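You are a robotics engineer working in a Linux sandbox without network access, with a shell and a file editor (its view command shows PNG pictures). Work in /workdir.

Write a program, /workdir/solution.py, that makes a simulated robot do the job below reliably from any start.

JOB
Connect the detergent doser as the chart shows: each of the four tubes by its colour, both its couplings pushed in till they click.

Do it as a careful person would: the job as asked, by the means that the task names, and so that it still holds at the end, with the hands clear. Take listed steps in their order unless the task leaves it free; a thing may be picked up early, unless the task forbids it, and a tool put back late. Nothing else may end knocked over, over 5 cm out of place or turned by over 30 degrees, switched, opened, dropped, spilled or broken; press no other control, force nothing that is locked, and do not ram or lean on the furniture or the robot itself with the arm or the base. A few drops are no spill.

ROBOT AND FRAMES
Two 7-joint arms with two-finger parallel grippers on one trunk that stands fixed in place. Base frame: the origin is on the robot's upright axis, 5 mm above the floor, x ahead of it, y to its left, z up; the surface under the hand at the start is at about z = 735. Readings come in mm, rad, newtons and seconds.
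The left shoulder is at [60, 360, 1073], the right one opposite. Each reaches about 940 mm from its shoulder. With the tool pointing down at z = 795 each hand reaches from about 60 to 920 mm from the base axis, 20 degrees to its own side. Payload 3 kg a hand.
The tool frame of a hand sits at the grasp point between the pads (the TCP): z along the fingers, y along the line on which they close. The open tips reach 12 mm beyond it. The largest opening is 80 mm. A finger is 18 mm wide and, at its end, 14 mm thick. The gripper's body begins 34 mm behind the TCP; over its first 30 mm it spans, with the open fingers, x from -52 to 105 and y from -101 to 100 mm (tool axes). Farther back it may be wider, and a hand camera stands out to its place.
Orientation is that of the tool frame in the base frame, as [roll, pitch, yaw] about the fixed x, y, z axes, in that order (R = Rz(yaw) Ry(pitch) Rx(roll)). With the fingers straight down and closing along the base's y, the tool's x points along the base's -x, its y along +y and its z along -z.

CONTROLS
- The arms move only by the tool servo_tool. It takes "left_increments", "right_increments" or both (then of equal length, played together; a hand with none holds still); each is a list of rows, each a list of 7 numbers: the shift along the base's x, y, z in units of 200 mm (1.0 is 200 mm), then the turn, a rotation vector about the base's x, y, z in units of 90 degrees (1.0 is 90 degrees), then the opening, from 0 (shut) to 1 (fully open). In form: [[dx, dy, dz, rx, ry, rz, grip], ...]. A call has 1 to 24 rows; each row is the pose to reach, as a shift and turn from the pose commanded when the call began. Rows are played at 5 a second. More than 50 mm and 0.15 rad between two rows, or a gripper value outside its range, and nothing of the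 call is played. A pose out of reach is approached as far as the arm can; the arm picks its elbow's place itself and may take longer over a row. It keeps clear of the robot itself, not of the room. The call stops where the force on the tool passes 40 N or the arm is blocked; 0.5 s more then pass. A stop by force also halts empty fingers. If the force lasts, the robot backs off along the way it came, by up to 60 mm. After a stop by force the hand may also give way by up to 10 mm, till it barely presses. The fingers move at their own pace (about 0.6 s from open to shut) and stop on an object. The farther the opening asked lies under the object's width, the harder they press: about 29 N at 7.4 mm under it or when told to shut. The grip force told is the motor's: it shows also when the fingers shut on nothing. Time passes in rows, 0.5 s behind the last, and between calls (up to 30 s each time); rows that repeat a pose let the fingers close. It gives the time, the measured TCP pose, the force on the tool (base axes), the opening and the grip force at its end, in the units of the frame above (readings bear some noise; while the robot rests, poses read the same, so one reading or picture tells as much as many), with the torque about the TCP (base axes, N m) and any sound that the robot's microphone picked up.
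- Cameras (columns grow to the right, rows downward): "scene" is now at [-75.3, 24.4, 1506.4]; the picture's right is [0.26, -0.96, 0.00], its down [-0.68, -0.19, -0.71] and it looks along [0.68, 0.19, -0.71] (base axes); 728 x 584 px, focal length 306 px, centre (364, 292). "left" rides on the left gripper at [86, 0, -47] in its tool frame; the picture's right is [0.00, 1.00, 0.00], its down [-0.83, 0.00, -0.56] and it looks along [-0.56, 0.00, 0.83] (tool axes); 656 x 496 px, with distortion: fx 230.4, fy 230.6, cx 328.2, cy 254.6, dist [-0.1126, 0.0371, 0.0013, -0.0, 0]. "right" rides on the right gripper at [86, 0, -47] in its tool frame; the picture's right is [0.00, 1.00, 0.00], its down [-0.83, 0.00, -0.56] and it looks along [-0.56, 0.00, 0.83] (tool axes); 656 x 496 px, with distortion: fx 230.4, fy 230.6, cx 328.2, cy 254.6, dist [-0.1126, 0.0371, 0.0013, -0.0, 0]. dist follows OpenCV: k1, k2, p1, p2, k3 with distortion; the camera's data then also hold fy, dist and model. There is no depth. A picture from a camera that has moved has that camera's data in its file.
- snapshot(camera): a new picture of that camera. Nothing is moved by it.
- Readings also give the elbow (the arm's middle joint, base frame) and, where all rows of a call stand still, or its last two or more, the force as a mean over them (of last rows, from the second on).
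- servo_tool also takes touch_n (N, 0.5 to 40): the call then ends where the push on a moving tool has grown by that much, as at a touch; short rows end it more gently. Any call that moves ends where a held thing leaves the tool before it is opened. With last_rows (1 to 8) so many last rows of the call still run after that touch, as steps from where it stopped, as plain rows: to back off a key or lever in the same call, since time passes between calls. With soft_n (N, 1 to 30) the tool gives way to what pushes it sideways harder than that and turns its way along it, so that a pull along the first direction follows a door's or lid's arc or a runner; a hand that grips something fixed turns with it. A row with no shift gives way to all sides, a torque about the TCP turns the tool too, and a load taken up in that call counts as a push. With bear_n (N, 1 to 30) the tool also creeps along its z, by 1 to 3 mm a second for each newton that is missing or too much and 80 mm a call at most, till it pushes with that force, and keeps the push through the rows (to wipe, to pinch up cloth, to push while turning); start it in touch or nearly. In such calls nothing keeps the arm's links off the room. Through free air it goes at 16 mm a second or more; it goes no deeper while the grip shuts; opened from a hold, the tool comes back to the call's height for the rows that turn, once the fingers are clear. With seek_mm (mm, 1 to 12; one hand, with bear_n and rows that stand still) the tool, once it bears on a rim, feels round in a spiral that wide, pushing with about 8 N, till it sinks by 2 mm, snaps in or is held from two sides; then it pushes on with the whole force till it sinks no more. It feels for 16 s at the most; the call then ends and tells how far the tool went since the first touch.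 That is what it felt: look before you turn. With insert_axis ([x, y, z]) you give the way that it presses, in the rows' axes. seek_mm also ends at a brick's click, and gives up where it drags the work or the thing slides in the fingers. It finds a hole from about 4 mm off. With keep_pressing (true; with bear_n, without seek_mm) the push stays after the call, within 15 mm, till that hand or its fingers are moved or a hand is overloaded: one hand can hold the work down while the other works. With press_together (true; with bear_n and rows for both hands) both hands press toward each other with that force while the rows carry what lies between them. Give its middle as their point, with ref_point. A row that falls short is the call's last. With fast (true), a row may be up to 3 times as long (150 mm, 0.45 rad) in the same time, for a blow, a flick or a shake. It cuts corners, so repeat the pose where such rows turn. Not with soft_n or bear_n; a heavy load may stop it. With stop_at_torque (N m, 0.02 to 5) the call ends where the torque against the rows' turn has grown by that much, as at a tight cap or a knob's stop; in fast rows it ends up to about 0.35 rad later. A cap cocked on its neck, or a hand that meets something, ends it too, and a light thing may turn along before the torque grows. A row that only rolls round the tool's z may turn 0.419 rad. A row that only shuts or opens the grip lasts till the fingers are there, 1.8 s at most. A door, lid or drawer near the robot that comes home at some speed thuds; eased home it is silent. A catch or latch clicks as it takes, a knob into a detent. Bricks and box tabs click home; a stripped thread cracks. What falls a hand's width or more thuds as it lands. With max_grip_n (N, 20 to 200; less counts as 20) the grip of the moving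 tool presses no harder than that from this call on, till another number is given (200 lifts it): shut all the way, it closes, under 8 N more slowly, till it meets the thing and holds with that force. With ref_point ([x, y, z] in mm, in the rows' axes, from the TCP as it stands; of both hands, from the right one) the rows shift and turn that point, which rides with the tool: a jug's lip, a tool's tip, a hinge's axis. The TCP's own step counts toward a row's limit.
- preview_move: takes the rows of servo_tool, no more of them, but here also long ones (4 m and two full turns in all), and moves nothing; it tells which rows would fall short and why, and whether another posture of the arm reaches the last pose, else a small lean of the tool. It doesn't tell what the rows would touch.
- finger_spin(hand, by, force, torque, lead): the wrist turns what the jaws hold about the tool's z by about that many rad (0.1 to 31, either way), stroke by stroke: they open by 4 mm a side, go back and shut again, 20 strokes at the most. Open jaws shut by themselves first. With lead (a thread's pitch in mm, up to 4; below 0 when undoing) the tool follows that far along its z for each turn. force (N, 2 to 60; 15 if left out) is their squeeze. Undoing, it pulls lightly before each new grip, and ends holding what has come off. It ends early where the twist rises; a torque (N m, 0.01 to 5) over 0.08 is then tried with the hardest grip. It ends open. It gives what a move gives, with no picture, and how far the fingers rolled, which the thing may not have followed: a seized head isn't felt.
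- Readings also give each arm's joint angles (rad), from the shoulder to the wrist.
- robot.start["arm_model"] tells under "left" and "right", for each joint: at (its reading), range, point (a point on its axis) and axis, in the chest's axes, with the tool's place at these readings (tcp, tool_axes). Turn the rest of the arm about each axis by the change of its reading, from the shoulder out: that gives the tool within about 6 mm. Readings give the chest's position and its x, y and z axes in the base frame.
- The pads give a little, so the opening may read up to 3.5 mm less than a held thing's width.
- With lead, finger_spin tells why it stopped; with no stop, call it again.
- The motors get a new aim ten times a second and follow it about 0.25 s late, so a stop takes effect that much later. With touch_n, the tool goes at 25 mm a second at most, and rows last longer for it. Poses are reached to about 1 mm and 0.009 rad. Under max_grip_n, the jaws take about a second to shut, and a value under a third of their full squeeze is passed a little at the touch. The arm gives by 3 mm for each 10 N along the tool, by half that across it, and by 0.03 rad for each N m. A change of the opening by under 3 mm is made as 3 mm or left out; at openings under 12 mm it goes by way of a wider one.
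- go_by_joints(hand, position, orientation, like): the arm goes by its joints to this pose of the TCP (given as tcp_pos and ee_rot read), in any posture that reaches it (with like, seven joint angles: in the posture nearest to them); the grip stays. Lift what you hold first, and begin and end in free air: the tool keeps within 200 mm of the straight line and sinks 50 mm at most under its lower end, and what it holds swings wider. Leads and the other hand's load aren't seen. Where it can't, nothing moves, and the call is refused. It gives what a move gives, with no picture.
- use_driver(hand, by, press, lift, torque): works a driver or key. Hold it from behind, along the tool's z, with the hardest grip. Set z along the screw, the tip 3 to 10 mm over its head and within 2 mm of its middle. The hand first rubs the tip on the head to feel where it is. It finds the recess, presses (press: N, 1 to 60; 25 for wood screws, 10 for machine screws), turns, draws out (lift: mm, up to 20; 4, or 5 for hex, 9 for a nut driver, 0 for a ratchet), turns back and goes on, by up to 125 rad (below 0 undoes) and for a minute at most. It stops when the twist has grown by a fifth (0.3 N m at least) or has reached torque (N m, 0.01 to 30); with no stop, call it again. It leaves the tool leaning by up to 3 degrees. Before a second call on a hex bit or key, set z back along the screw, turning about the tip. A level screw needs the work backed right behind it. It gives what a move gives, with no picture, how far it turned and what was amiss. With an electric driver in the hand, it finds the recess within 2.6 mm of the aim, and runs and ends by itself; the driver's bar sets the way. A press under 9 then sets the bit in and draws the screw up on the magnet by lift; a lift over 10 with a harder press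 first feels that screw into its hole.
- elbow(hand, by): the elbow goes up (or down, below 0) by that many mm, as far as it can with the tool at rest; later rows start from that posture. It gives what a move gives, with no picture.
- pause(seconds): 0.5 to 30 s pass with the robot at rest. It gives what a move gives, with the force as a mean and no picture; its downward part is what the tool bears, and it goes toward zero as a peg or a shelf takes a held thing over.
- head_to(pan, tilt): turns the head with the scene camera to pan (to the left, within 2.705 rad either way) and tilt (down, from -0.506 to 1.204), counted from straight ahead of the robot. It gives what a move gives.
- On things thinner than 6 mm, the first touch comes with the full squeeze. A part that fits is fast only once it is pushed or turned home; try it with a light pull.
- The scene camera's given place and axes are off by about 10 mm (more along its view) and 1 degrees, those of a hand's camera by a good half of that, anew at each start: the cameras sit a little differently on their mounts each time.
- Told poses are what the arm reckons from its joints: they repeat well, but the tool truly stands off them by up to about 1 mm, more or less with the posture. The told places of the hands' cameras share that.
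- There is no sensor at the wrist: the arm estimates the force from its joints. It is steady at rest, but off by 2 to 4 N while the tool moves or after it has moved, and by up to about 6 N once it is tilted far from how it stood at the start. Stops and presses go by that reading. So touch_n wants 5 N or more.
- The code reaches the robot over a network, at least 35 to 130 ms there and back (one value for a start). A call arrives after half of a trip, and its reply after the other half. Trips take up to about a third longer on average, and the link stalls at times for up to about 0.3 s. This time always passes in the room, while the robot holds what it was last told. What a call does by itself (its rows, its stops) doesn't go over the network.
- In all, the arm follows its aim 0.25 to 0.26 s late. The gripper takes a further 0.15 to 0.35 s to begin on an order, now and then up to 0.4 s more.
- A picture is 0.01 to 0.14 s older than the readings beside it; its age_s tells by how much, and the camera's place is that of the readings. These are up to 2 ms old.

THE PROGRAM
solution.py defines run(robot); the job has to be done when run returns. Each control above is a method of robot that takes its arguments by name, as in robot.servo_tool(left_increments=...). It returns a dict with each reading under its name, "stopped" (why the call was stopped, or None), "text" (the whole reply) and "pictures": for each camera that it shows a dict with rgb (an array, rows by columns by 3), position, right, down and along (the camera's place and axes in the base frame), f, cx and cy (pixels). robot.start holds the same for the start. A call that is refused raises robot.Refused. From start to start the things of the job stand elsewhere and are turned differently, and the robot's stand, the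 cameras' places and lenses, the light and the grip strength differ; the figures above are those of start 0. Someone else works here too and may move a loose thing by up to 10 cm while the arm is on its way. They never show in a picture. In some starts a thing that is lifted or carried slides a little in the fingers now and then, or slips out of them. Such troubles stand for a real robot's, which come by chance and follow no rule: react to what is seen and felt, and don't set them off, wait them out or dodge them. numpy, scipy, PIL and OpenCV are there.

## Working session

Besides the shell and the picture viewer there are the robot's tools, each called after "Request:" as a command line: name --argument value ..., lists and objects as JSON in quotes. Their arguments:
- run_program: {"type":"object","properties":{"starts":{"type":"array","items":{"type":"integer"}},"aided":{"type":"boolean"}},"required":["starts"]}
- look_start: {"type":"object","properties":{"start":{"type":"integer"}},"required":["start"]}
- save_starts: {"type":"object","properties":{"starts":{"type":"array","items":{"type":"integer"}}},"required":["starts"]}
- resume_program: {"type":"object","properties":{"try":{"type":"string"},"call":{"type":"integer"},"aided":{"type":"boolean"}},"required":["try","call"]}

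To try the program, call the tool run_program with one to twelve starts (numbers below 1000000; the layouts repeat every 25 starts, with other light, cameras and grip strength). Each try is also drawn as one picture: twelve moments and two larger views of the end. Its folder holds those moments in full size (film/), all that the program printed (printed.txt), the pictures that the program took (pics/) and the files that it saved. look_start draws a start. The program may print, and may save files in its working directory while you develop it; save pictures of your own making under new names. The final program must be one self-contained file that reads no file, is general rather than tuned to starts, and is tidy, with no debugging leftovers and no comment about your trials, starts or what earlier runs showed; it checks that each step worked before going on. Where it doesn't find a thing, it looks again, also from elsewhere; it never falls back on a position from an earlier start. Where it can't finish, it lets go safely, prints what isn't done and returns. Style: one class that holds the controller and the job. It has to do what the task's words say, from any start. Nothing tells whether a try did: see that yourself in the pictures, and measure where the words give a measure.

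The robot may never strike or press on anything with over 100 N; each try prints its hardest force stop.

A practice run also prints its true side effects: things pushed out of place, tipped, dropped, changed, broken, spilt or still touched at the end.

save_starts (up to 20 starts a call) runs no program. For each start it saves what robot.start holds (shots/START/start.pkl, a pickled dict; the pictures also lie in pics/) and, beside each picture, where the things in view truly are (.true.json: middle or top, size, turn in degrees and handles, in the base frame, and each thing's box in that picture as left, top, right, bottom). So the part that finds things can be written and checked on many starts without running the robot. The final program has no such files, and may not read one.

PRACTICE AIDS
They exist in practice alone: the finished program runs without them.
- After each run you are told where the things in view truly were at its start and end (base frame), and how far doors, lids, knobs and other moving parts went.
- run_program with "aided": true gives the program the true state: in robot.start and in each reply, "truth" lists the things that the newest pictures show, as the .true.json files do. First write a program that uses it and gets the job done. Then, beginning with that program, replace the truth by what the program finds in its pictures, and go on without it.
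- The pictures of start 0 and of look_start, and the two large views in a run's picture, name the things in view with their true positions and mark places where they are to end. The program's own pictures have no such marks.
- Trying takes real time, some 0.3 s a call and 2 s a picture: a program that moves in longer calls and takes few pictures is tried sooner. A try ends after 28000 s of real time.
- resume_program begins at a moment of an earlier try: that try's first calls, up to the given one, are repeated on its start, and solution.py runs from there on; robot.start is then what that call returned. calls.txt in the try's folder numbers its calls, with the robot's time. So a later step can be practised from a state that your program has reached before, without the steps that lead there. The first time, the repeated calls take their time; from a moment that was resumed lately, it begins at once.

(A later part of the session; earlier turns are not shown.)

```bash
cd /workdir && ls && wc -l src/* && cat dev/build.sh && cat src/a_head.py src/b_kin.py
```

```text
__pycache__
clean.py
dev
pics
runs
shots
solution.py
src
start0
  124 src/a_head.py
  258 src/b_kin.py
  299 src/c_vis.py
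  383 src/d_job.py
 1064 total
#!/bin/bash
# usage: build.sh [devfile]   (no argument: the final program)
cd /workdir; cat src/*.py > clean.py; cp clean.py solution.py; [ -z "$1" ] && grep -v "# DEV$" clean.py > solution.py
if [ -n "$1" ]; then cat dev/log.py >> solution.py; [ "$1" != log ] && cat $1 >> solution.py; fi
python3 -m py_compile solution.py
"""Connects the four tubes of the detergent doser as its chart shows.

Lengths are in mm and poses are 4x4 matrices. Most of them are in the board frame: its origin is
on the mat under the middle of the pump's front face, x points into the ports, y left and z up.
A coupling's frame sits in the middle of its coloured body, with x along its nose.
"""
import itertools

import cv2
import numpy as np
from scipy.optimize import least_squares
from scipy.spatial.transform import Rotation

HANDS = ("left", "right")
HUES = {"orange": 26, "green": 120, "blue": 217, "pink": 341}

# The doser.
PORT_NAMES = ("DETERGENT", "SOFTENER", "PUMP 1 IN", "PUMP 1 OUT", "PUMP 2 IN", "PUMP 2 OUT", "WASH", "RINSE")
DETERGENT, SOFTENER, IN_1, OUT_1, IN_2, OUT_2, WASH, RINSE = range(8)
PLUGGING_ORDER = (DETERGENT, IN_2, SOFTENER, IN_1, OUT_2, RINSE, OUT_1, WASH)
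PORTS = np.array([[0, 265, 42], [0, 165, 42], [0, 67, 42], [0, 27, 42],
                  [0, -27, 42], [0, -67, 42], [25, -192, 42], [25, -248, 42]], float)
# Low and high corners of the canisters and their caps, pump, pump heads, inlet block, pipe and chart.
FIXTURES = np.array([[[0, 225, 0], [85, 305, 122]], [[20, 243, 0], [65, 287, 142]],
                     [[0, 125, 0], [85, 205, 122]], [[20, 143, 0], [65, 187, 142]],
                     [[0, -95, 0], [85, 95, 93]], [[16, -78, 0], [75, 78, 109]],
                     [[25, -282, 0], [85, -158, 78]], [[42, -301, 0], [68, -139, 55]],
                     [[85, -325, 0], [260, 355, 55]], [[125, -325, 0], [260, 135, 130]],
                     [[165, -325, 0], [260, 135, 270]]], float)
BOARD_FRONT, BOARD_RIGHT, BOARD_LEFT, BOARD_THICKNESS = -239, -325, 355, 9
CHART_ROW, CHART_SLOPE = (185, 160), 30
NOMINAL_MAT_HEIGHT = 748

# A coupling.
BODY_HALF_LENGTH, BODY_HALF_WIDTH, NOSE_LENGTH, TAIL_LENGTH = 14, 8, 13, 10
TUBE_RADIUS, TUBE_SPAN = 3, 415
PLUGGED_BOX = np.array([[-42, -8, -8], [0, 8, 8]])

# The hand.
FULL_OPENING, TIP_REACH, FINGER_HALF_WIDTH, FINGER_THICKNESS = 80, 12.2, 9, 14
CARRY_HEIGHT, HOVER_HEIGHT, PICK_OPENING, RELEASE_OPENING = 58, 95, 30, 26
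# The pushes that are tried in turn until a coupling clicks: force, nose-down pitch and lift of the hand.
PUSHES = ((22, 0, 0), (28, 0, 0), (28, 0, 0), (28, -3, 0), (28, 3, 1), (28, -6, 0), (28, 6, 3),
          (28, -10, 0), (28, 6, 6), (30, 0, 0), (32, 0, 0))
RAISED_POSTURE, REACHING_POSTURE = (0.3, -0.1, 0, 2.3, 0, 0.9, 0), (0.4, 0.5, 0, 2.3, 0, 0.6, 0)


def pose(position=(0, 0, 0), yaw=0.0, pitch=0.0, roll=0.0):
    """A pose from a position and angles in degrees."""
    result = np.eye(4)
    result[:3, :3] = Rotation.from_euler("xyz", [roll, pitch, yaw], degrees=True).as_matrix()
    result[:3, 3] = position
    return result


def tool_pose(position, yaw=0.0, tilt=0.0, roll=0.0):
    """A TCP pose with the fingers down, tipped by tilt toward the heading yaw."""
    return pose(position, yaw, roll=roll) @ pose(pitch=180 - tilt)


def transform(frame, points):
    return np.asarray(points, float) @ frame[:3, :3].T + frame[:3, 3]


def heading(frame):
    return float(np.degrees(np.arctan2(frame[1, 0], frame[0, 0])))


def wrap(degrees):
    return (degrees + 180) % 360 - 180


def ramp(value, low, high):
    return np.clip((value - low) / (high - low), 0, 1)


def offset(start, goal):
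    """The shift and the rotation vector that lead from one pose to another."""
    return goal[:3, 3] - start[:3, 3], Rotation.from_matrix(goal[:3, :3] @ start[:3, :3].T).as_rotvec()


def subdivide(poses, step, turn):
    """The poses after the first, filled in so that none is over step mm or turn rad from the last."""
    result = []
    for start, goal in zip(poses, poses[1:]):
        shift, spin = offset(start, goal)
        count = int(np.ceil(max(np.linalg.norm(shift) / step, np.linalg.norm(spin) / turn, 1)))
        for share in np.arange(1, count + 1) / count:
            between = pose(start[:3, 3] + share * shift)
            between[:3, :3] = Rotation.from_rotvec(share * spin).as_matrix() @ start[:3, :3]
            result.append(between)
    return result


def lattice(*axes):
    return np.stack(np.meshgrid(*axes, indexing="ij"), -1).astype(float)


class DoserJob:
    """Holds the arms' controller, the vision and the steps of the job.

    A step that did not work raises RuntimeError; its caller frees the hands and tries again.
    """

    def __init__(self, robot):
        self.robot = robot
        self.state = robot.start
        self.chest = pose(robot.start["chest position"])
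        self.opening = {hand: FULL_OPENING for hand in HANDS}
        self.aim = {hand: self.measured(hand) for hand in HANDS}
        self.board = {hand: np.eye(4) for hand in HANDS}
        self.mount = {hand: np.eye(4) for hand in HANDS}
        self.balance = {hand: np.ones(3) for hand in HANDS}
        self.parked = {hand: False for hand in HANDS}
        self.held = {hand: None for hand in HANDS}
        self.random = np.random.default_rng(0)
        self.chart = None
        self.entered = set()
        self.plugged = set()
        self.clutter = []
        self.sounds = ""
        self.fumbles = 0
        self.regrasps = 0

    # ------------------------------------------------------------------ arm model

    def joints(self, hand):
        return np.array(self.state[f"{hand}_joint angles"], float)

    def measured(self, hand):
        roll, pitch, yaw = np.degrees(self.state[f"{hand}_ee_rot"])
        return pose(self.state[f"{hand}_tcp_pos"], yaw, pitch, roll)

    def tcp(self, hand):
        return np.linalg.inv(self.board[hand]) @ self.measured(hand)

    def forward(self, hand, postures):
        """TCP poses, joint points and joint axes of a batch of postures."""
        model = self.robot.start["arm_model"][hand]
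        frame = np.tile(np.linalg.inv(self.board[hand]) @ self.chest, (len(postures), 1, 1))
        link = np.tile(np.eye(4), (len(postures), 1, 1))
        points, axes = [], []
        for point, axis, angle in zip(model["point"], model["axis"], (postures - model["at"]).T):
            axis = np.array(axis) / np.linalg.norm(axis)
            points.append(frame[:, :3, :3] @ point + frame[:, :3, 3])
            axes.append(frame[:, :3, :3] @ axis)
            cross, angle = np.cross(np.eye(3), axis), angle[:, None, None]
            link[:, :3, :3] = np.eye(3) + np.sin(angle) * cross + (1 - np.cos(angle)) * (cross @ cross)
            link[:, :3, 3] = point - link[:, :3, :3] @ point
            frame = frame @ link
        tool = np.eye(4)
        tool[:3, :3], tool[:3, 3] = np.transpose(model["tool_axes"]), model["tcp"]
        return frame @ tool, np.stack(points, 1), np.stack(axes, 1)

    def joint_step(self, hand, postures, goal):
        """The least joint motion toward a pose, which is how the arm follows rows, and the miss."""
        tools, points, axes = self.forward(hand, postures)
        spin = Rotation.from_matrix(goal[:3, :3] @ tools[:, :3, :3].transpose(0, 2, 1)).as_rotvec()
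        error = np.hstack([(goal[:3, 3] - tools[:, :3, 3]) / 1000, spin])
        columns = np.concatenate([np.cross(axes, tools[:, None, :3, 3] - points) / 1000, axes], 2)
        square = columns.transpose(0, 2, 1) @ columns + 2e-5 * np.eye(6)
        return (columns @ np.linalg.solve(square, error[..., None]))[..., 0], np.abs(error).max(1)

    @staticmethod
    def hand_spheres(opening):
        """The gripper with its fingers, front block and camera as rows of x, y, z, radius."""
        edges = [side * (opening / 2 + out) for side in (-1, 1) for out in (0, FINGER_THICKNESS)]
        parts = [lattice([-FINGER_HALF_WIDTH, FINGER_HALF_WIDTH], edges, [TIP_REACH, -15], [0]),
                 lattice([-11, 11], np.linspace(-90, 90, 9), [-45, -68, -90], [11]),
                 lattice([-52, -29], [-18, 0, 18], [-48, -66, -84], [0]),
                 lattice([88], [-8, 8], [-69], [17]),
                 lattice([0], [0], [-140, -190, -240], [52])]
        return np.vstack([part.reshape(-1, 4) for part in parts])

    def arm_spheres(self, hand, postures):
        """Centres and radii of spheres round the links from the elbow to the wrist."""
        _, points, axes = self.forward(hand, postures)
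        upper, elbow, wrist = points[:, 2], points[:, 3], points[:, 4]
        mirror = -1 if hand == "left" else 1
        along, bulge = mirror * axes[:, 4], mirror * axes[:, 5]
        centres = [upper, elbow + 55 * axes[:, 3], elbow - 55 * axes[:, 3], wrist - 270 * along,
                   wrist - 180 * along + 30 * bulge, wrist - 90 * along + 70 * bulge, wrist + 80 * bulge, wrist]
        return np.stack(centres, 1), np.array([60, 62, 62, 62, 60, 45, 52, 60])

    def whole_arm_spheres(self, hand, postures):
        centres, radii = self.arm_spheres(hand, postures)
        tools = self.forward(hand, postures)[0]
        lumps = np.array([[0, -60, -50], [0, 60, -50], [60, 0, -60], [0, 0, -40], [0, 0, -140], [0, 0, -235]])
        lumps = lumps @ tools[:, :3, :3].transpose(0, 2, 1) + tools[:, None, :3, 3]
        return np.concatenate([centres, lumps], 1), np.r_[radii, [58] * 6]

    def room_clearance(self, hand, centres, radii):
        """How far spheres stay from the doser, its plugged couplings and wherever a wall may stand on the left."""
        boxes = np.concatenate([FIXTURES, PORTS[sorted(self.plugged), None] + PLUGGED_BOX])
        beyond = np.maximum(boxes[:, 0] - centres[..., None, :], centres[..., None, :] - boxes[:, 1])
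        fixtures = (np.linalg.norm(np.maximum(beyond, 0), axis=-1) + np.minimum(beyond.max(-1), 0)).min(-1)
        shoulder = self.robot.start["arm_model"]["left"]["point"][0]
        free = transform(np.linalg.inv(self.board[hand]) @ self.chest, np.add(shoulder, [0, 140, 0]))
        corner = BOARD_FRONT if free[1] < BOARD_LEFT else 300
        wall = np.interp(centres[..., 0], [free[0], corner], [free[1], BOARD_LEFT]) - centres[..., 1]
        return (np.minimum(fixtures, wall) - radii).min(-1)

    def hand_clearance(self, hand, poses, opening):
        spheres = self.hand_spheres(opening)
        centres = np.array([transform(tool, spheres[:, :3]) for tool in poses])
        return self.room_clearance(hand, centres, spheres[:, 3]).min()

    def arm_clearance(self, hand, postures, alone=False):
        """How far each posture stays from the room, the bench and, unless alone, the other arm."""
        centres, radii = self.arm_spheres(hand, postures)
        room = np.minimum(self.room_clearance(hand, centres, radii), (centres[..., 2] - radii).min(1) - 20)
        if alone:
            return room
        other = self.other(hand)
        centres, radii = self.whole_arm_spheres(hand, postures)
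        theirs, their_radii = self.whole_arm_spheres(other, self.joints(other)[None])
        apart = np.linalg.norm(centres[:, :, None] - theirs[0], axis=-1) - radii[:, None] - their_radii
        return np.minimum(room, apart.min((1, 2)) - 15)

    @staticmethod
    def other(hand):
        return HANDS[1 - HANDS.index(hand)]

    # ------------------------------------------------------------------ planning

    def ease(self, hand, postures, path, alone=False):
        """For each posture at the head of a path, how easily the arm follows it; under 0 it cannot."""
        low, high = np.transpose(self.robot.start["arm_model"][hand]["range"])
        slack = np.full((4, len(postures)), 1.0)
        for goal in [path[0]] + subdivide(path, 25, 0.1):
            before = postures
            for _ in range(3):
                step, miss = self.joint_step(hand, postures, goal)
                postures = postures + np.clip(step, -0.5, 0.5)
            slack = np.minimum(slack, [(np.minimum(postures - low, high - postures).min(1) - 0.02) / 0.3,
                                       (self.arm_clearance(hand, postures, alone) - 5) / 50,
                                       (0.45 - np.abs(postures - before).max(1)) / 0.3,
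                                       np.where(miss < 0.003, (postures[:, 3] - 0.65) / 0.4, -1)])
        worst = slack.min(0)
        return np.where(worst > 0, (worst + slack.mean(0)) / 2, worst)

    def leeway(self, hand, postures):
        """The room to spare in a swing: round the arm, round the hand and above the tubes."""
        spheres = self.hand_spheres(self.opening[hand])
        centres = np.array([transform(tool, spheres[:, :3]) for tool in self.forward(hand, postures)[0]])
        return np.array([self.arm_clearance(hand, postures) - 10,
                         self.room_clearance(hand, centres, spheres[:, 3]) - 25,
                         (centres[..., 2] - spheres[:, 3]).min(1) - 70])

    def postures_for(self, hand, path, alone=False):
        """The postures at the head of a path from which the arm can follow it, and their ease."""
        low, high = np.transpose(self.robot.start["arm_model"][hand]["range"])
        swivel, wrist = self.random.uniform(-1, 1, (2, 90, 1))
        postures = np.vstack([self.joints(hand), np.array(REACHING_POSTURE) + swivel * [1.6, 0, -1.5, 0, 0, 0, 0]
                              + wrist * [0, 0, 0, 0, 2, 0, -2]])
        for _ in range(50):
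            step, miss = self.joint_step(hand, postures, path[0])
            step /= np.maximum(1, np.abs(step).max(1, keepdims=True) / 0.3)
            postures = np.clip(postures + step, low + 0.03, high - 0.03)
        postures = postures[miss < 1e-3]
        ease = self.ease(hand, postures, path, alone) if len(postures) else np.zeros(0)
        return postures[ease > 0], ease[ease > 0]

    def easier_hand(self, path, opening):
        """The hand that follows a path more easily and its ease; (None, 0) if neither can."""
        if self.hand_clearance("left", [path[0]] + subdivide(path, 15, 0.15), opening) < 2:
            return None, 0
        ease = {hand: self.postures_for(hand, path, alone=True)[1].max(initial=0) for hand in HANDS}
        hand = max(HANDS, key=lambda name: ease[name] * (1 if self.parked[name] else 1.15))
        return (hand if ease[hand] else None), ease[hand]

    def way_between(self, hand, start, goal, depth=2):
        """Postures that lead from one to another, bent upward where the straight way is not free."""
        leeway = self.leeway(hand, np.linspace(start, goal, 16))
        needed = np.minimum(leeway[:, [0, -1]].min(1, keepdims=True), 1)
        if np.all(leeway >= needed - 1):
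            return [goal]
        if depth == 0:
            return None
        low, high = np.transpose(self.robot.start["arm_model"][hand]["range"])
        middle = (start + goal)[None] / 2
        first, aim, last = self.forward(hand, np.vstack([start, middle, goal]))[0]
        aim[:3, 3] = (first[:3, 3] + last[:3, 3]) / 2 + np.array([-15, 0, 30]) * depth
        for _ in range(6):
            middle = np.clip(middle + np.clip(self.joint_step(hand, middle, aim)[0], -0.2, 0.2), low + 0.1, high - 0.1)
        if np.any(self.leeway(hand, middle) < needed):
            return None
        there = self.way_between(hand, start, middle[0], depth - 1)
        onward = there and self.way_between(hand, middle[0], goal, depth - 1)
        return onward and there + onward

    def plan(self, hand, path):
        """The postures that lead to the best one for a path, or None."""
        postures, ease = self.postures_for(hand, path)
        now, raised = self.joints(hand), np.array(RAISED_POSTURE)
        effort = 0.05 * np.abs(postures - now).max(1) + 0.04 * np.abs(postures[:, [2, 4]]).sum(1)
        up = self.way_between(hand, now, raised)
        for goal in postures[np.argsort(effort - ease)]:
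            way = self.way_between(hand, now, goal)
            if way:
                return way
            down = up and self.way_between(hand, raised, goal)
            if down:
                return up + down
        return None

    # ------------------------------------------------------------------ motion

    def note(self, hand, reply, goals):
        """Takes in the reply to a move. A touch leaves the hand aimed on its line, other stops where it stands."""
        self.state = reply
        self.sounds += f" {reply.get('heard', '')}"
        self.parked[hand] = False
        here = self.measured(hand)
        if not reply["stopped"]:
            self.aim[hand] = goals[-1]
        elif "row's line" in reply["stopped"]:
            line = subdivide([self.aim[hand]] + goals, 0.4, 0.01)
            self.aim[hand] = min(line, key=lambda goal: np.linalg.norm(np.array(offset(here, goal)) * [[1], [100]]))
        else:
            self.aim[hand] = here

    def move(self, hand, poses, opening=None, step=25, turn=0.1, rest=0, **options):
        """Leads the TCP through poses in straight lines. Returns why it stopped early, or None."""
        if opening is not None:
            self.opening[hand] = opening
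        goals = subdivide([self.aim[hand]] + [self.board[hand] @ goal for goal in poses], step, turn)
        goals += [goals[-1] if goals else self.aim[hand]] * rest
        for first in range(0, len(goals), 24):
            batch = goals[first:first + 24]
            rows = [np.r_[shift / 200, spin / (np.pi / 2), self.opening[hand] / FULL_OPENING].tolist()
                    for shift, spin in (offset(self.aim[hand], goal) for goal in batch)]
            self.note(hand, self.robot.servo_tool(**{f"{hand}_increments": rows}, **options), batch)
            if self.held[hand] is not None and self.state[f"{hand}_finger_gap"] < 2 * BODY_HALF_WIDTH - 3:
                raise RuntimeError("the coupling slipped out of the fingers")
            if self.state["stopped"]:
                return self.state["stopped"]
        return None

    def creep(self, hand, poses, touch=15, **options):
        """Moves slowly enough to stop at a touch."""
        return self.move(hand, poses, touch_n=touch, **{"step": 10, **options})

    def must_creep(self, hand, poses, **options):
        stopped = self.creep(hand, poses, **options)
        if stopped:
            raise RuntimeError(stopped)

    def set_fingers(self, hand, opening):
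        self.move(hand, [], opening=opening, rest=3)
        return self.state[f"{hand}_finger_gap"]

    def swing(self, hand, way):
        """Goes through postures by the joints, in hops short enough to keep to the checked way."""
        for start, goal in zip([self.joints(hand)] + way, way):
            hops = int(np.ceil(np.abs(goal - start).max() / 1.2))
            for posture in np.linspace(start, goal, hops + 1)[1:]:
                aim = self.board[hand] @ self.forward(hand, posture[None])[0][0]
                angles = Rotation.from_matrix(aim[:3, :3]).as_euler("xyz")
                self.note(hand, self.robot.go_by_joints(hand=hand, position=aim[:3, 3].tolist(),
                                                        orientation=angles.tolist(), like=posture.tolist()), [aim])
                if self.state["stopped"]:
                    raise RuntimeError(self.state["stopped"])

    def travel(self, hand, path):
        """Brings an empty hand to the head of a path, in a posture that suits the rest of it."""
        way = self.plan(hand, path)
        if way is not None:
            self.swing(hand, way)
        return way is not None

    def park(self, hand):
        """Draws a hand back in front of its shoulder, out of the other arm's way."""
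        if not self.parked[hand]:
            place = (400, 340, 1200) if hand == "left" else (380, -480, 1120)
            self.parked[hand] = self.travel(hand, [np.linalg.inv(self.board[hand]) @ tool_pose(place)])

    def take_turn(self, hand, path):
        """Parks the other hand and brings this one to the head of a path, if there is a way."""
        self.park(self.other(hand))
        return self.travel(hand, path)
```

```bash
cd /workdir && cat src/d_job.py
```

```text
    def survey(self, y, x=-95):
        """A picture from above a place in front of the doser, or None if no hand gets there."""
        stand = [tool_pose((x, min(y, 190), 200), tilt=-10)]
        hand = self.easier_hand(stand, FULL_OPENING)[0]
        return self.look(hand) if hand and self.take_turn(hand, stand) else None

    def find(self, colour, side, near):
        """The loose coupling of a colour that lies farthest to one side (1 left, -1 right)."""
        loose = sum(self.chart[port] == colour and port not in self.plugged for port in range(len(PORTS)))
        row = sorted((170, -20, -220, -450), key=lambda y: abs(y - near))
        found, self.clutter = [], []
        for x, y in itertools.product((-95, -230, -30), row):
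            view = self.survey(y, x)
            if view is None:
                continue
            self.clutter.append((view, sum(self.masks(view)[other] for other in HUES if other != colour)))
            for frame in self.loose_couplings(view, colour):
                if loose == 1 or side * frame[1, 0] > 0.5:
                    return frame
                if all(np.linalg.norm(frame[:3, 3] - known[:3, 3]) > 25 for known in found):
                    found.append(frame)
            if len(found) >= loose:
                break
        if not found:
            raise RuntimeError(f"no loose {colour} coupling is in sight")
        return max(found, key=lambda frame: side * frame[1, 3])

    def confirm(self, hand, colour, coupling):
        """Looks at a coupling from close by. Returns its pose, if it is still there."""
        for frame in self.loose_couplings(self.look(hand), colour):
            shift, spin = offset(coupling, frame)
            if np.linalg.norm(shift) < 12 and np.linalg.norm(spin) < 0.25:
                return frame
        raise RuntimeError(f"the {colour} coupling is not where it was seen")

    # ------------------------------------------------------------------ handling couplings

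    @staticmethod
    def tip_height(tilt):
        """The TCP's height at which tipped fingers just clear the ground."""
        return TIP_REACH * np.cos(np.radians(tilt)) + FINGER_HALF_WIDTH * abs(np.sin(np.radians(tilt))) + 1.9

    def grip_for(self, port):
        """The TCP in the coupling's frame. A tall canister leaves room for the hand only if that
        is tipped well back and holds the coupling near its tail."""
        tilt, back = (32, 7.5) if port in (DETERGENT, SOFTENER) else (24, 4.5)
        return tool_pose((-back, 0, self.tip_height(tilt) - BODY_HALF_WIDTH), tilt=tilt)

    @staticmethod
    def approach(coupling, grip):
        grasp = coupling @ grip
        hover = tool_pose((*grasp[:2, 3], HOVER_HEIGHT), heading(grasp) + 180, 5)
        return [hover, pose((0, 0, 30)) @ grasp, grasp]

    @staticmethod
    def retreat(tool):
        """The way off a coupling that has been let go: up out of the fingers' reach, then back."""
        clear = pose((-3, 0, 28)) @ tool
        x, y, z = clear[:3, 3]
        return [clear, pose((min(0, -75 - x), min(0, 220 - y), HOVER_HEIGHT + 20 - z)) @ clear]

    @staticmethod
    def lifted(coupling, height=CARRY_HEIGHT):
        return pose((*transform(coupling, (-10, 0, 0))[:2], height), heading(coupling))

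    def in_hand(self, hand):
        return self.tcp(hand) @ np.linalg.inv(self.held[hand])

    def rake_paths(self, coupling, behind):
        """Ways for shut fingers to hook a coupling, or its tube behind it, and draw it off the doser or the wall."""
        x, y, _ = transform(coupling, (-behind, 0, 0))
        front = FIXTURES[(FIXTURES[:, 0, 1] < y + 60) & (FIXTURES[:, 1, 1] > y - 60), 0, 0].min(initial=85)
        off_doser = (-np.clip(coupling[0, 3] - front + 112, 20, 110), 0, 0), -20 * np.sign(heading(coupling))
        across = np.clip(wrap(2 * heading(coupling) + 180) / 2, -30, 30)
        strokes = [(across, *off_doser), (0, *off_doser)]
        if coupling[1, 3] > BOARD_LEFT - 120 and abs(coupling[0, 0]) > 0.7:
            strokes = [(yaw, (-15, -60, 0), 0) for yaw in (90, 65, 45)] + strokes
        for (yaw, stroke, turn), tilt in itertools.product(strokes, (10, 20, 30)):
            height = self.tip_height(tilt) + 0.5
            down = pose((x, y, 0), yaw) @ tool_pose((23, 0, height), tilt=tilt)
            end = pose(stroke) @ pose((x, y, 0), yaw + turn) @ tool_pose((18, 0, height), tilt=tilt)
            eased = pose(np.multiply(stroke, -6) / np.linalg.norm(stroke)) @ end
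            yield [pose((-25, 0, 85)) @ down, pose((0, 0, 50)) @ down, down, end, eased, pose((0, 0, 85)) @ eased]

    def rake(self, colour, coupling):
        """Draws a coupling that cannot be grasped where it lies into the open."""
        for behind in (3, 34, 65):
            for path in self.rake_paths(coupling, behind):
                hand = self.easier_hand(path, 0)[0]
                if hand and self.take_turn(hand, path):
                    self.set_fingers(hand, 0)
                    if not self.creep(hand, path[1:3], touch=10):
                        self.must_creep(hand, path[3:])
                        return
                    self.must_creep(hand, [path[1], path[0]])
                    break
        raise RuntimeError(f"the {colour} coupling is out of the fingers' reach")

    def pick(self, port, grip, route):
        """Grasps the coupling for a port with the hand that can carry it along route(coupling).
        Returns the hand and that route."""
        colour = self.chart[port]

        def whole_path(coupling):
            path = self.approach(coupling, grip) + [frame @ grip for frame in route(coupling)]
            return path + self.retreat(path[-1])

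        for _ in range(3):
            coupling = self.find(colour, 1 if port == self.chart.index(colour) else -1, PORTS[port, 1])
            options = []
            for skew in (0, -8, 8, -16, 16):
                path = whole_path(coupling @ pose(yaw=skew))
                hand, ease = self.easier_hand(path, RELEASE_OPENING)
                if hand and self.hand_clearance(hand, path[:3], PICK_OPENING) > 2.5:
                    options.append((ease - abs(skew) / 60, hand, skew))
                    if ease > 0.7:
                        break
            print(colour, coupling[:3, 3].round(), round(heading(coupling)), [(round(float(o[0]), 2), *o[1:3]) for o in options])  # DEV
            if options and self.fumbles < 3:
                break
            self.fumbles = 0
            self.rake(colour, coupling)
        else:
            raise RuntimeError(f"the {colour} coupling cannot be grasped")
        _, hand, skew = max(options)
        self.fumbles += 1
        if not self.take_turn(hand, whole_path(coupling @ pose(yaw=skew))):
            raise RuntimeError(f"there is no free way to the {colour} coupling")
        coupling = self.confirm(hand, colour, coupling) @ pose(yaw=skew)
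        if not self.straddle(hand, coupling, grip):
            slid = any(self.slide_up_to(hand, coupling, grip, along) for along in (-32, -60, 40))
            # The first slide shoves the neighbours aside and may move the coupling too: it takes a new look.
            if not slid or self.fumbles == 1:
                self.set_fingers(hand, PICK_OPENING + 12 * slid)
                raise RuntimeError(f"something lay against the {colour} coupling")
        self.grasp(hand, coupling, grip)
        self.fumbles = 0
        return hand, route(coupling)

    def straddle(self, hand, coupling, grip):
        """Lowers the open fingers round a coupling. Returns whether they came down at least as far as onto a tube."""
        _, above, aim = self.approach(coupling, grip)
        self.must_creep(hand, [above], opening=PICK_OPENING)
        self.creep(hand, [aim], touch=9, step=3.5)
        return self.tcp(hand)[2, 3] - aim[2, 3] < 2 * TUBE_RADIUS

    def slide_up_to(self, hand, coupling, grip, along):
        """Brings the fingers down some way along a coupling's axis and slides them to its sides, if they can."""
        low = pose((0, 0, TUBE_RADIUS)) @ coupling
        landing = low @ pose((along, 0, 0))
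        path = [self.tcp(hand), pose((0, 0, 20)) @ self.tcp(hand), *self.approach(landing, grip)[1:], low @ grip]
        if self.hand_clearance(hand, path, PICK_OPENING) < 2 or self.ease(hand, self.joints(hand)[None], path) <= 0:
            return False
        self.must_creep(hand, [path[1]])
        if not self.straddle(hand, landing, grip):
            return False
        raised = self.tcp(hand)[2, 3] + 1 - path[-1][2, 3]
        return not self.creep(hand, [pose((0, 0, raised)) @ tool for tool in path[-2:]], touch=9)

    def grasp(self, hand, coupling, grip):
        """Shuts the fingers on the coupling between them; higher up, if they catch a tube beside it."""
        aim = coupling @ grip
        short = self.tcp(hand)[2, 3] - aim[2, 3]
        for lift in (short + 0.5, max(short + 1, 1.5 * TUBE_RADIUS)):
            if lift > 1:
                self.move(hand, [pose((0, 0, lift)) @ aim])
            gap = self.set_fingers(hand, 0)
            if -2.5 < gap - 2 * BODY_HALF_WIDTH <= 1:
                self.held[hand] = pose((0, 0, self.tcp(hand)[2, 3] - aim[2, 3])) @ grip
                return
            print("   gap", gap, lift)  # DEV
            self.set_fingers(hand, PICK_OPENING)
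        raise RuntimeError(f"the fingers shut to {gap} mm, which is not a coupling's width")

    def carry(self, hand, frames):
        self.must_creep(hand, [frame @ self.held[hand] for frame in frames], rest=1)

    def let_go(self, hand):
        self.held[hand] = None
        self.set_fingers(hand, max(RELEASE_OPENING, self.opening[hand]))
        clear, away = self.retreat(self.tcp(hand))
        self.creep(hand, [clear])
        self.move(hand, [away], step=10)

    def lay_down(self, hand, x, y, yaw):
        down = self.lying((x, y, yaw)) @ self.held[hand]
        self.creep(hand, [pose((0, 0, 22)) @ down, down], touch=9, step=5)
        self.let_go(hand)

    def free_spot(self, frame):
        """The place near a held coupling where the last search saw the least of the other tubes."""
        def cost(spot):
            grid = transform(pose((*spot, 0), heading(frame)), lattice(range(-36, 31, 2), range(-44, 45, 2), [6]))
            covered = max((self.sample(view, mask, grid).mean() for view, mask in self.clutter), default=0)
            return covered + np.linalg.norm(spot - frame[:2, 3]) / 1500

        xs = min(frame[0, 3], -65) - np.arange(0, 61, 10)
        ys = np.minimum(frame[1, 3] + np.arange(-40, 41, 10), BOARD_LEFT - 120)
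        return min(lattice(xs, ys).reshape(-1, 2), key=cost)

    def free_hand(self, hand):
        """Lays down what a hand still holds and raises it clear of the tubes."""
        if self.held[hand] is not None and self.state[f"{hand}_finger_gap"] > 2 * BODY_HALF_WIDTH - 3:
            frame = self.in_hand(hand)
            self.creep(hand, [pose((min(0, -65 - frame[0, 3]), 0, 0)) @ self.tcp(hand)])
            self.lay_down(hand, *self.free_spot(frame), heading(frame))
        elif self.held[hand] is not None or self.tcp(hand)[2, 3] < HOVER_HEIGHT - 10:
            self.let_go(hand)

    # ------------------------------------------------------------------ plugging in

    @staticmethod
    def seat(port, gap=0.0):
        """A coupling's pose gap mm short of home. Beside the wall or the pump it is rolled, to lean the hand away."""
        return pose(PORTS[port] - [BODY_HALF_LENGTH + gap, 0, 0], roll={DETERGENT: 22, WASH: 12}.get(port, 0))

    @staticmethod
    def nod(pitch, pivot):
        """Turns a coupling nose down about a point on its axis."""
        return pose((pivot, 0, 0), pitch=pitch) @ pose((-pivot, 0, 0))

    def gap(self, hand, port):
        return self.seat(port)[0, 3] - self.in_hand(hand)[0, 3]

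    def allow_for_tail(self, hand, rise):
        """A tail that shows too high was held up by its tube while the front edge lay on the mat.
        One that shows too low has sagged in the fingers, which raises the nose."""
        rise, pivot = (max(rise - 0.5, 0), BODY_HALF_LENGTH) if rise > -0.4 else (rise, 0)
        pitch = np.degrees(np.arctan2(rise, pivot + BODY_HALF_LENGTH))
        lay = pose((-max(pitch, 0) / 3, 0, 0)) @ self.nod(pitch, pivot)
        self.held[hand] = np.linalg.inv(lay) @ self.held[hand]

    def pushing_pose(self, hand, port, gap, pitch=0):
        """The TCP for a coupling gap mm short of home and nose down by pitch, as far as the hand has room."""
        for allowed in range(pitch, pitch - 12, -1):
            tool = self.nod(allowed, BODY_HALF_LENGTH + NOSE_LENGTH / 2) @ self.held[hand]
            if allowed < -9 or self.hand_clearance(hand, [self.seat(port) @ tool], 2 * BODY_HALF_WIDTH) > -1.5:
                break
        return self.seat(port, gap) @ tool

    def enter(self, hand, port):
        """Feeds the nose into the port, feeling for the hole only if it meets the rim."""
        self.creep(hand, [self.pushing_pose(hand, port, gap) for gap in (NOSE_LENGTH + 4, 6)], touch=14, step=2.5)
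        if self.gap(hand, port) > NOSE_LENGTH - 3:
            self.must_creep(hand, [self.pushing_pose(hand, port, self.gap(hand, port) + 3)])
            self.move(hand, [], rest=2, bear_n=12, seek_mm=6, insert_axis=self.board[hand][:3, 0].tolist())
            nose = transform(self.in_hand(hand), (BODY_HALF_LENGTH + NOSE_LENGTH, 0, 0))
            _, aside, above = transform(np.linalg.inv(self.seat(port)), nose)
            pitch = np.degrees(np.arctan2(above, 2 * BODY_HALF_LENGTH + NOSE_LENGTH))
            print("seek", aside, above, self.gap(hand, port), self.state["stopped"])  # DEV
            if self.gap(hand, port) > NOSE_LENGTH - 3:
                raise RuntimeError(f"the coupling's nose did not find {PORT_NAMES[port]}")
            self.held[hand] = pose((0, aside, 0)) @ self.nod(-pitch, -BODY_HALF_LENGTH) @ self.held[hand]

    def push_home(self, hand, port):
        """Pushes until the coupling clicks: straight at first, then rocking it in case it is cocked."""
        beyond = 2
        for force, pitch, lift in PUSHES:
            if "snap" in self.sounds:
                break
            beyond = min(beyond + np.clip((force - np.linalg.norm(self.state[f"{hand}_force"])) / 3, -2, 2.5), 14)
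            tool = pose((0, 0, lift - 0.1 * beyond)) @ self.pushing_pose(hand, port, -beyond, pitch)
            if self.move(hand, [tool], step=2, turn=0.03, rest=1):
                break
            last = force, pitch, lift, round(float(beyond), 1), round(float(np.linalg.norm(self.state[f"{hand}_force"])))  # DEV
        self.move(hand, [self.tcp(hand)])
        print(PORT_NAMES[port], hand, self.sounds.strip(), locals().get("last"), self.in_hand(hand)[:3, 3] - self.seat(port)[:3, 3])  # DEV
        return "snap" in self.sounds

    def route_to(self, port, coupling):
        """The poses that lead a coupling from the mat to its port. One whose tube is not yet tied at
        the far end and runs past the port is first drawn out, so that the tube stays clear of the ports."""
        up = self.lifted(coupling)
        x, y, _ = PORTS[port]
        pull = 80 if port == IN_2 and SOFTENER not in self.plugged and coupling[1, 0] < -0.7 else 0
        drawn = [pose((0, -pull, 0)) @ up] if pull else []
        turned = pose((min(x - 80, (up[0, 3] - 80) / 2), min(220, (up[1, 3] - pull + y) / 2), CARRY_HEIGHT))
        return [up, *drawn, turned, pose((0, 0, 12)) @ self.seat(port, 55), self.seat(port, NOSE_LENGTH + 12),
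                self.seat(port)]

    def bring(self, port):
        """Brings the port's coupling into its mouth. Returns the hand that holds it."""
        colour = self.chart[port]
        hand, route = self.pick(port, self.grip_for(port), lambda coupling: self.route_to(port, coupling))
        grasped = self.tail_rise(self.look(hand), colour, self.in_hand(hand))
        self.carry(hand, route[:-1])
        rise = self.tail_rise(self.look(hand), colour, self.in_hand(hand))
        print("   back face", grasped, rise)  # DEV
        expected = grasped if grasped is not None and 0 < grasped < 5.5 else 0
        if self.regrasps < 2 and (rise is None or not expected - 2.3 < rise < 5.5):
            self.regrasps += 1
            raise RuntimeError(f"the {colour} coupling sits askew in the fingers")
        self.regrasps = 0
        self.allow_for_tail(hand, np.clip(rise or 0, -3, 7))
        self.sounds = ""
        self.entered.add(port)
        self.enter(hand, port)
        return hand

    def retake(self, port):
        """Grasps a coupling that hangs in its port without having clicked and lifts its tail. Returns the hand."""
        coupling, grip = self.seat(port, 7), pose((0, 0, -4)) @ self.grip_for(port)
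        path = self.retreat(coupling @ grip)[::-1] + [self.seat(port) @ grip]
        hand = self.easier_hand(path, RELEASE_OPENING)[0]
        if not (hand and self.take_turn(hand, path) and self.straddle(hand, coupling, grip)):
            raise RuntimeError(f"there is no free way to the coupling in {PORT_NAMES[port]}")
        self.sounds = ""
        self.grasp(hand, coupling, grip)
        rise = self.tail_rise(self.look(hand), self.chart[port], self.in_hand(hand))
        print("   retake", rise)  # DEV
        self.held[hand] = pose((0, 0, -0.8 * np.clip(rise or 0, -12, 0))) @ self.held[hand]
        self.creep(hand, [coupling @ self.held[hand]], step=2)
        return hand

    # ------------------------------------------------------------------ the job

    def connect(self, port):
        """A coupling that is in but has not clicked is left there: pulling it would drag its unit along."""
        view = self.survey(PORTS[port, 1]) if port in self.entered else None
        hand = self.retake(port) if view and self.shows_coupling(view, port) else self.bring(port)
        if self.push_home(hand, port):
            self.plugged.add(port)
        self.let_go(hand)
        if port not in self.plugged:
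            raise RuntimeError(f"{PORT_NAMES[port]} did not click")

    def draw_aside(self, port):
        """Slides a port's tube along its length to the right, so that the others are not laid over it."""
        x, y = BOARD_FRONT + 70, PORTS[OUT_2, 1] - TUBE_SPAN - 40
        hand, route = self.pick(port, self.grip_for(port), lambda coupling: [
            self.lifted(coupling, 35), pose((x, y, 35), -90), self.lying((x, y + 12, -90))])
        self.carry(hand, route[:-1])
        self.lay_down(hand, x, y + 12, -90)

    def inspect(self):
        """Looks at every port and strikes off those that hold no coupling of their colour."""
        for ports in ((WASH, RINSE), (IN_1, OUT_1, IN_2, OUT_2), (DETERGENT, SOFTENER)):
            doubtful = self.plugged.intersection(ports)
            for x in (-95, -50):
                view = doubtful and self.survey(PORTS[list(ports), 1].mean(), x)
                doubtful = {port for port in doubtful if not (view and self.shows_coupling(view, port))}
            self.plugged -= doubtful

    def get_bearings(self):
        self.locate_board()
        views = self.calibrate("right")
        self.board["left"] = self.board["right"]
        views += self.calibrate("left")
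        self.chart = self.read_chart(views)
        if self.chart is None:
            raise RuntimeError("the chart cannot be read")

    def attempt(self, step, *arguments, tries=3):
        """Runs a step until it works, freeing the hands before each new try."""
        for _ in range(tries):
            try:
                for hand in HANDS:
                    self.free_hand(hand)
                step(*arguments)
                return True
            except (RuntimeError, self.robot.Refused) as trouble:
                print(f"Setback: {trouble}")
        return False

    def run(self):
        if self.attempt(self.get_bearings):
            self.attempt(self.connect, DETERGENT, tries=8)
            self.attempt(self.draw_aside, RINSE)
            for _ in range(3):
                for port in PLUGGING_ORDER:
                    if port not in self.plugged:
                        self.attempt(self.connect, port, tries=6)
                self.attempt(self.inspect)
                if len(self.plugged) == len(PORTS):
                    break
        for hand in HANDS:
            self.attempt(self.park, hand)
        missing = [name for port, name in enumerate(PORT_NAMES) if port not in self.plugged]
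        print(f"Not connected: {', '.join(missing)}." if missing else "All eight couplings clicked in as the chart shows.")


def run(robot):
    DoserJob(robot).run()
```

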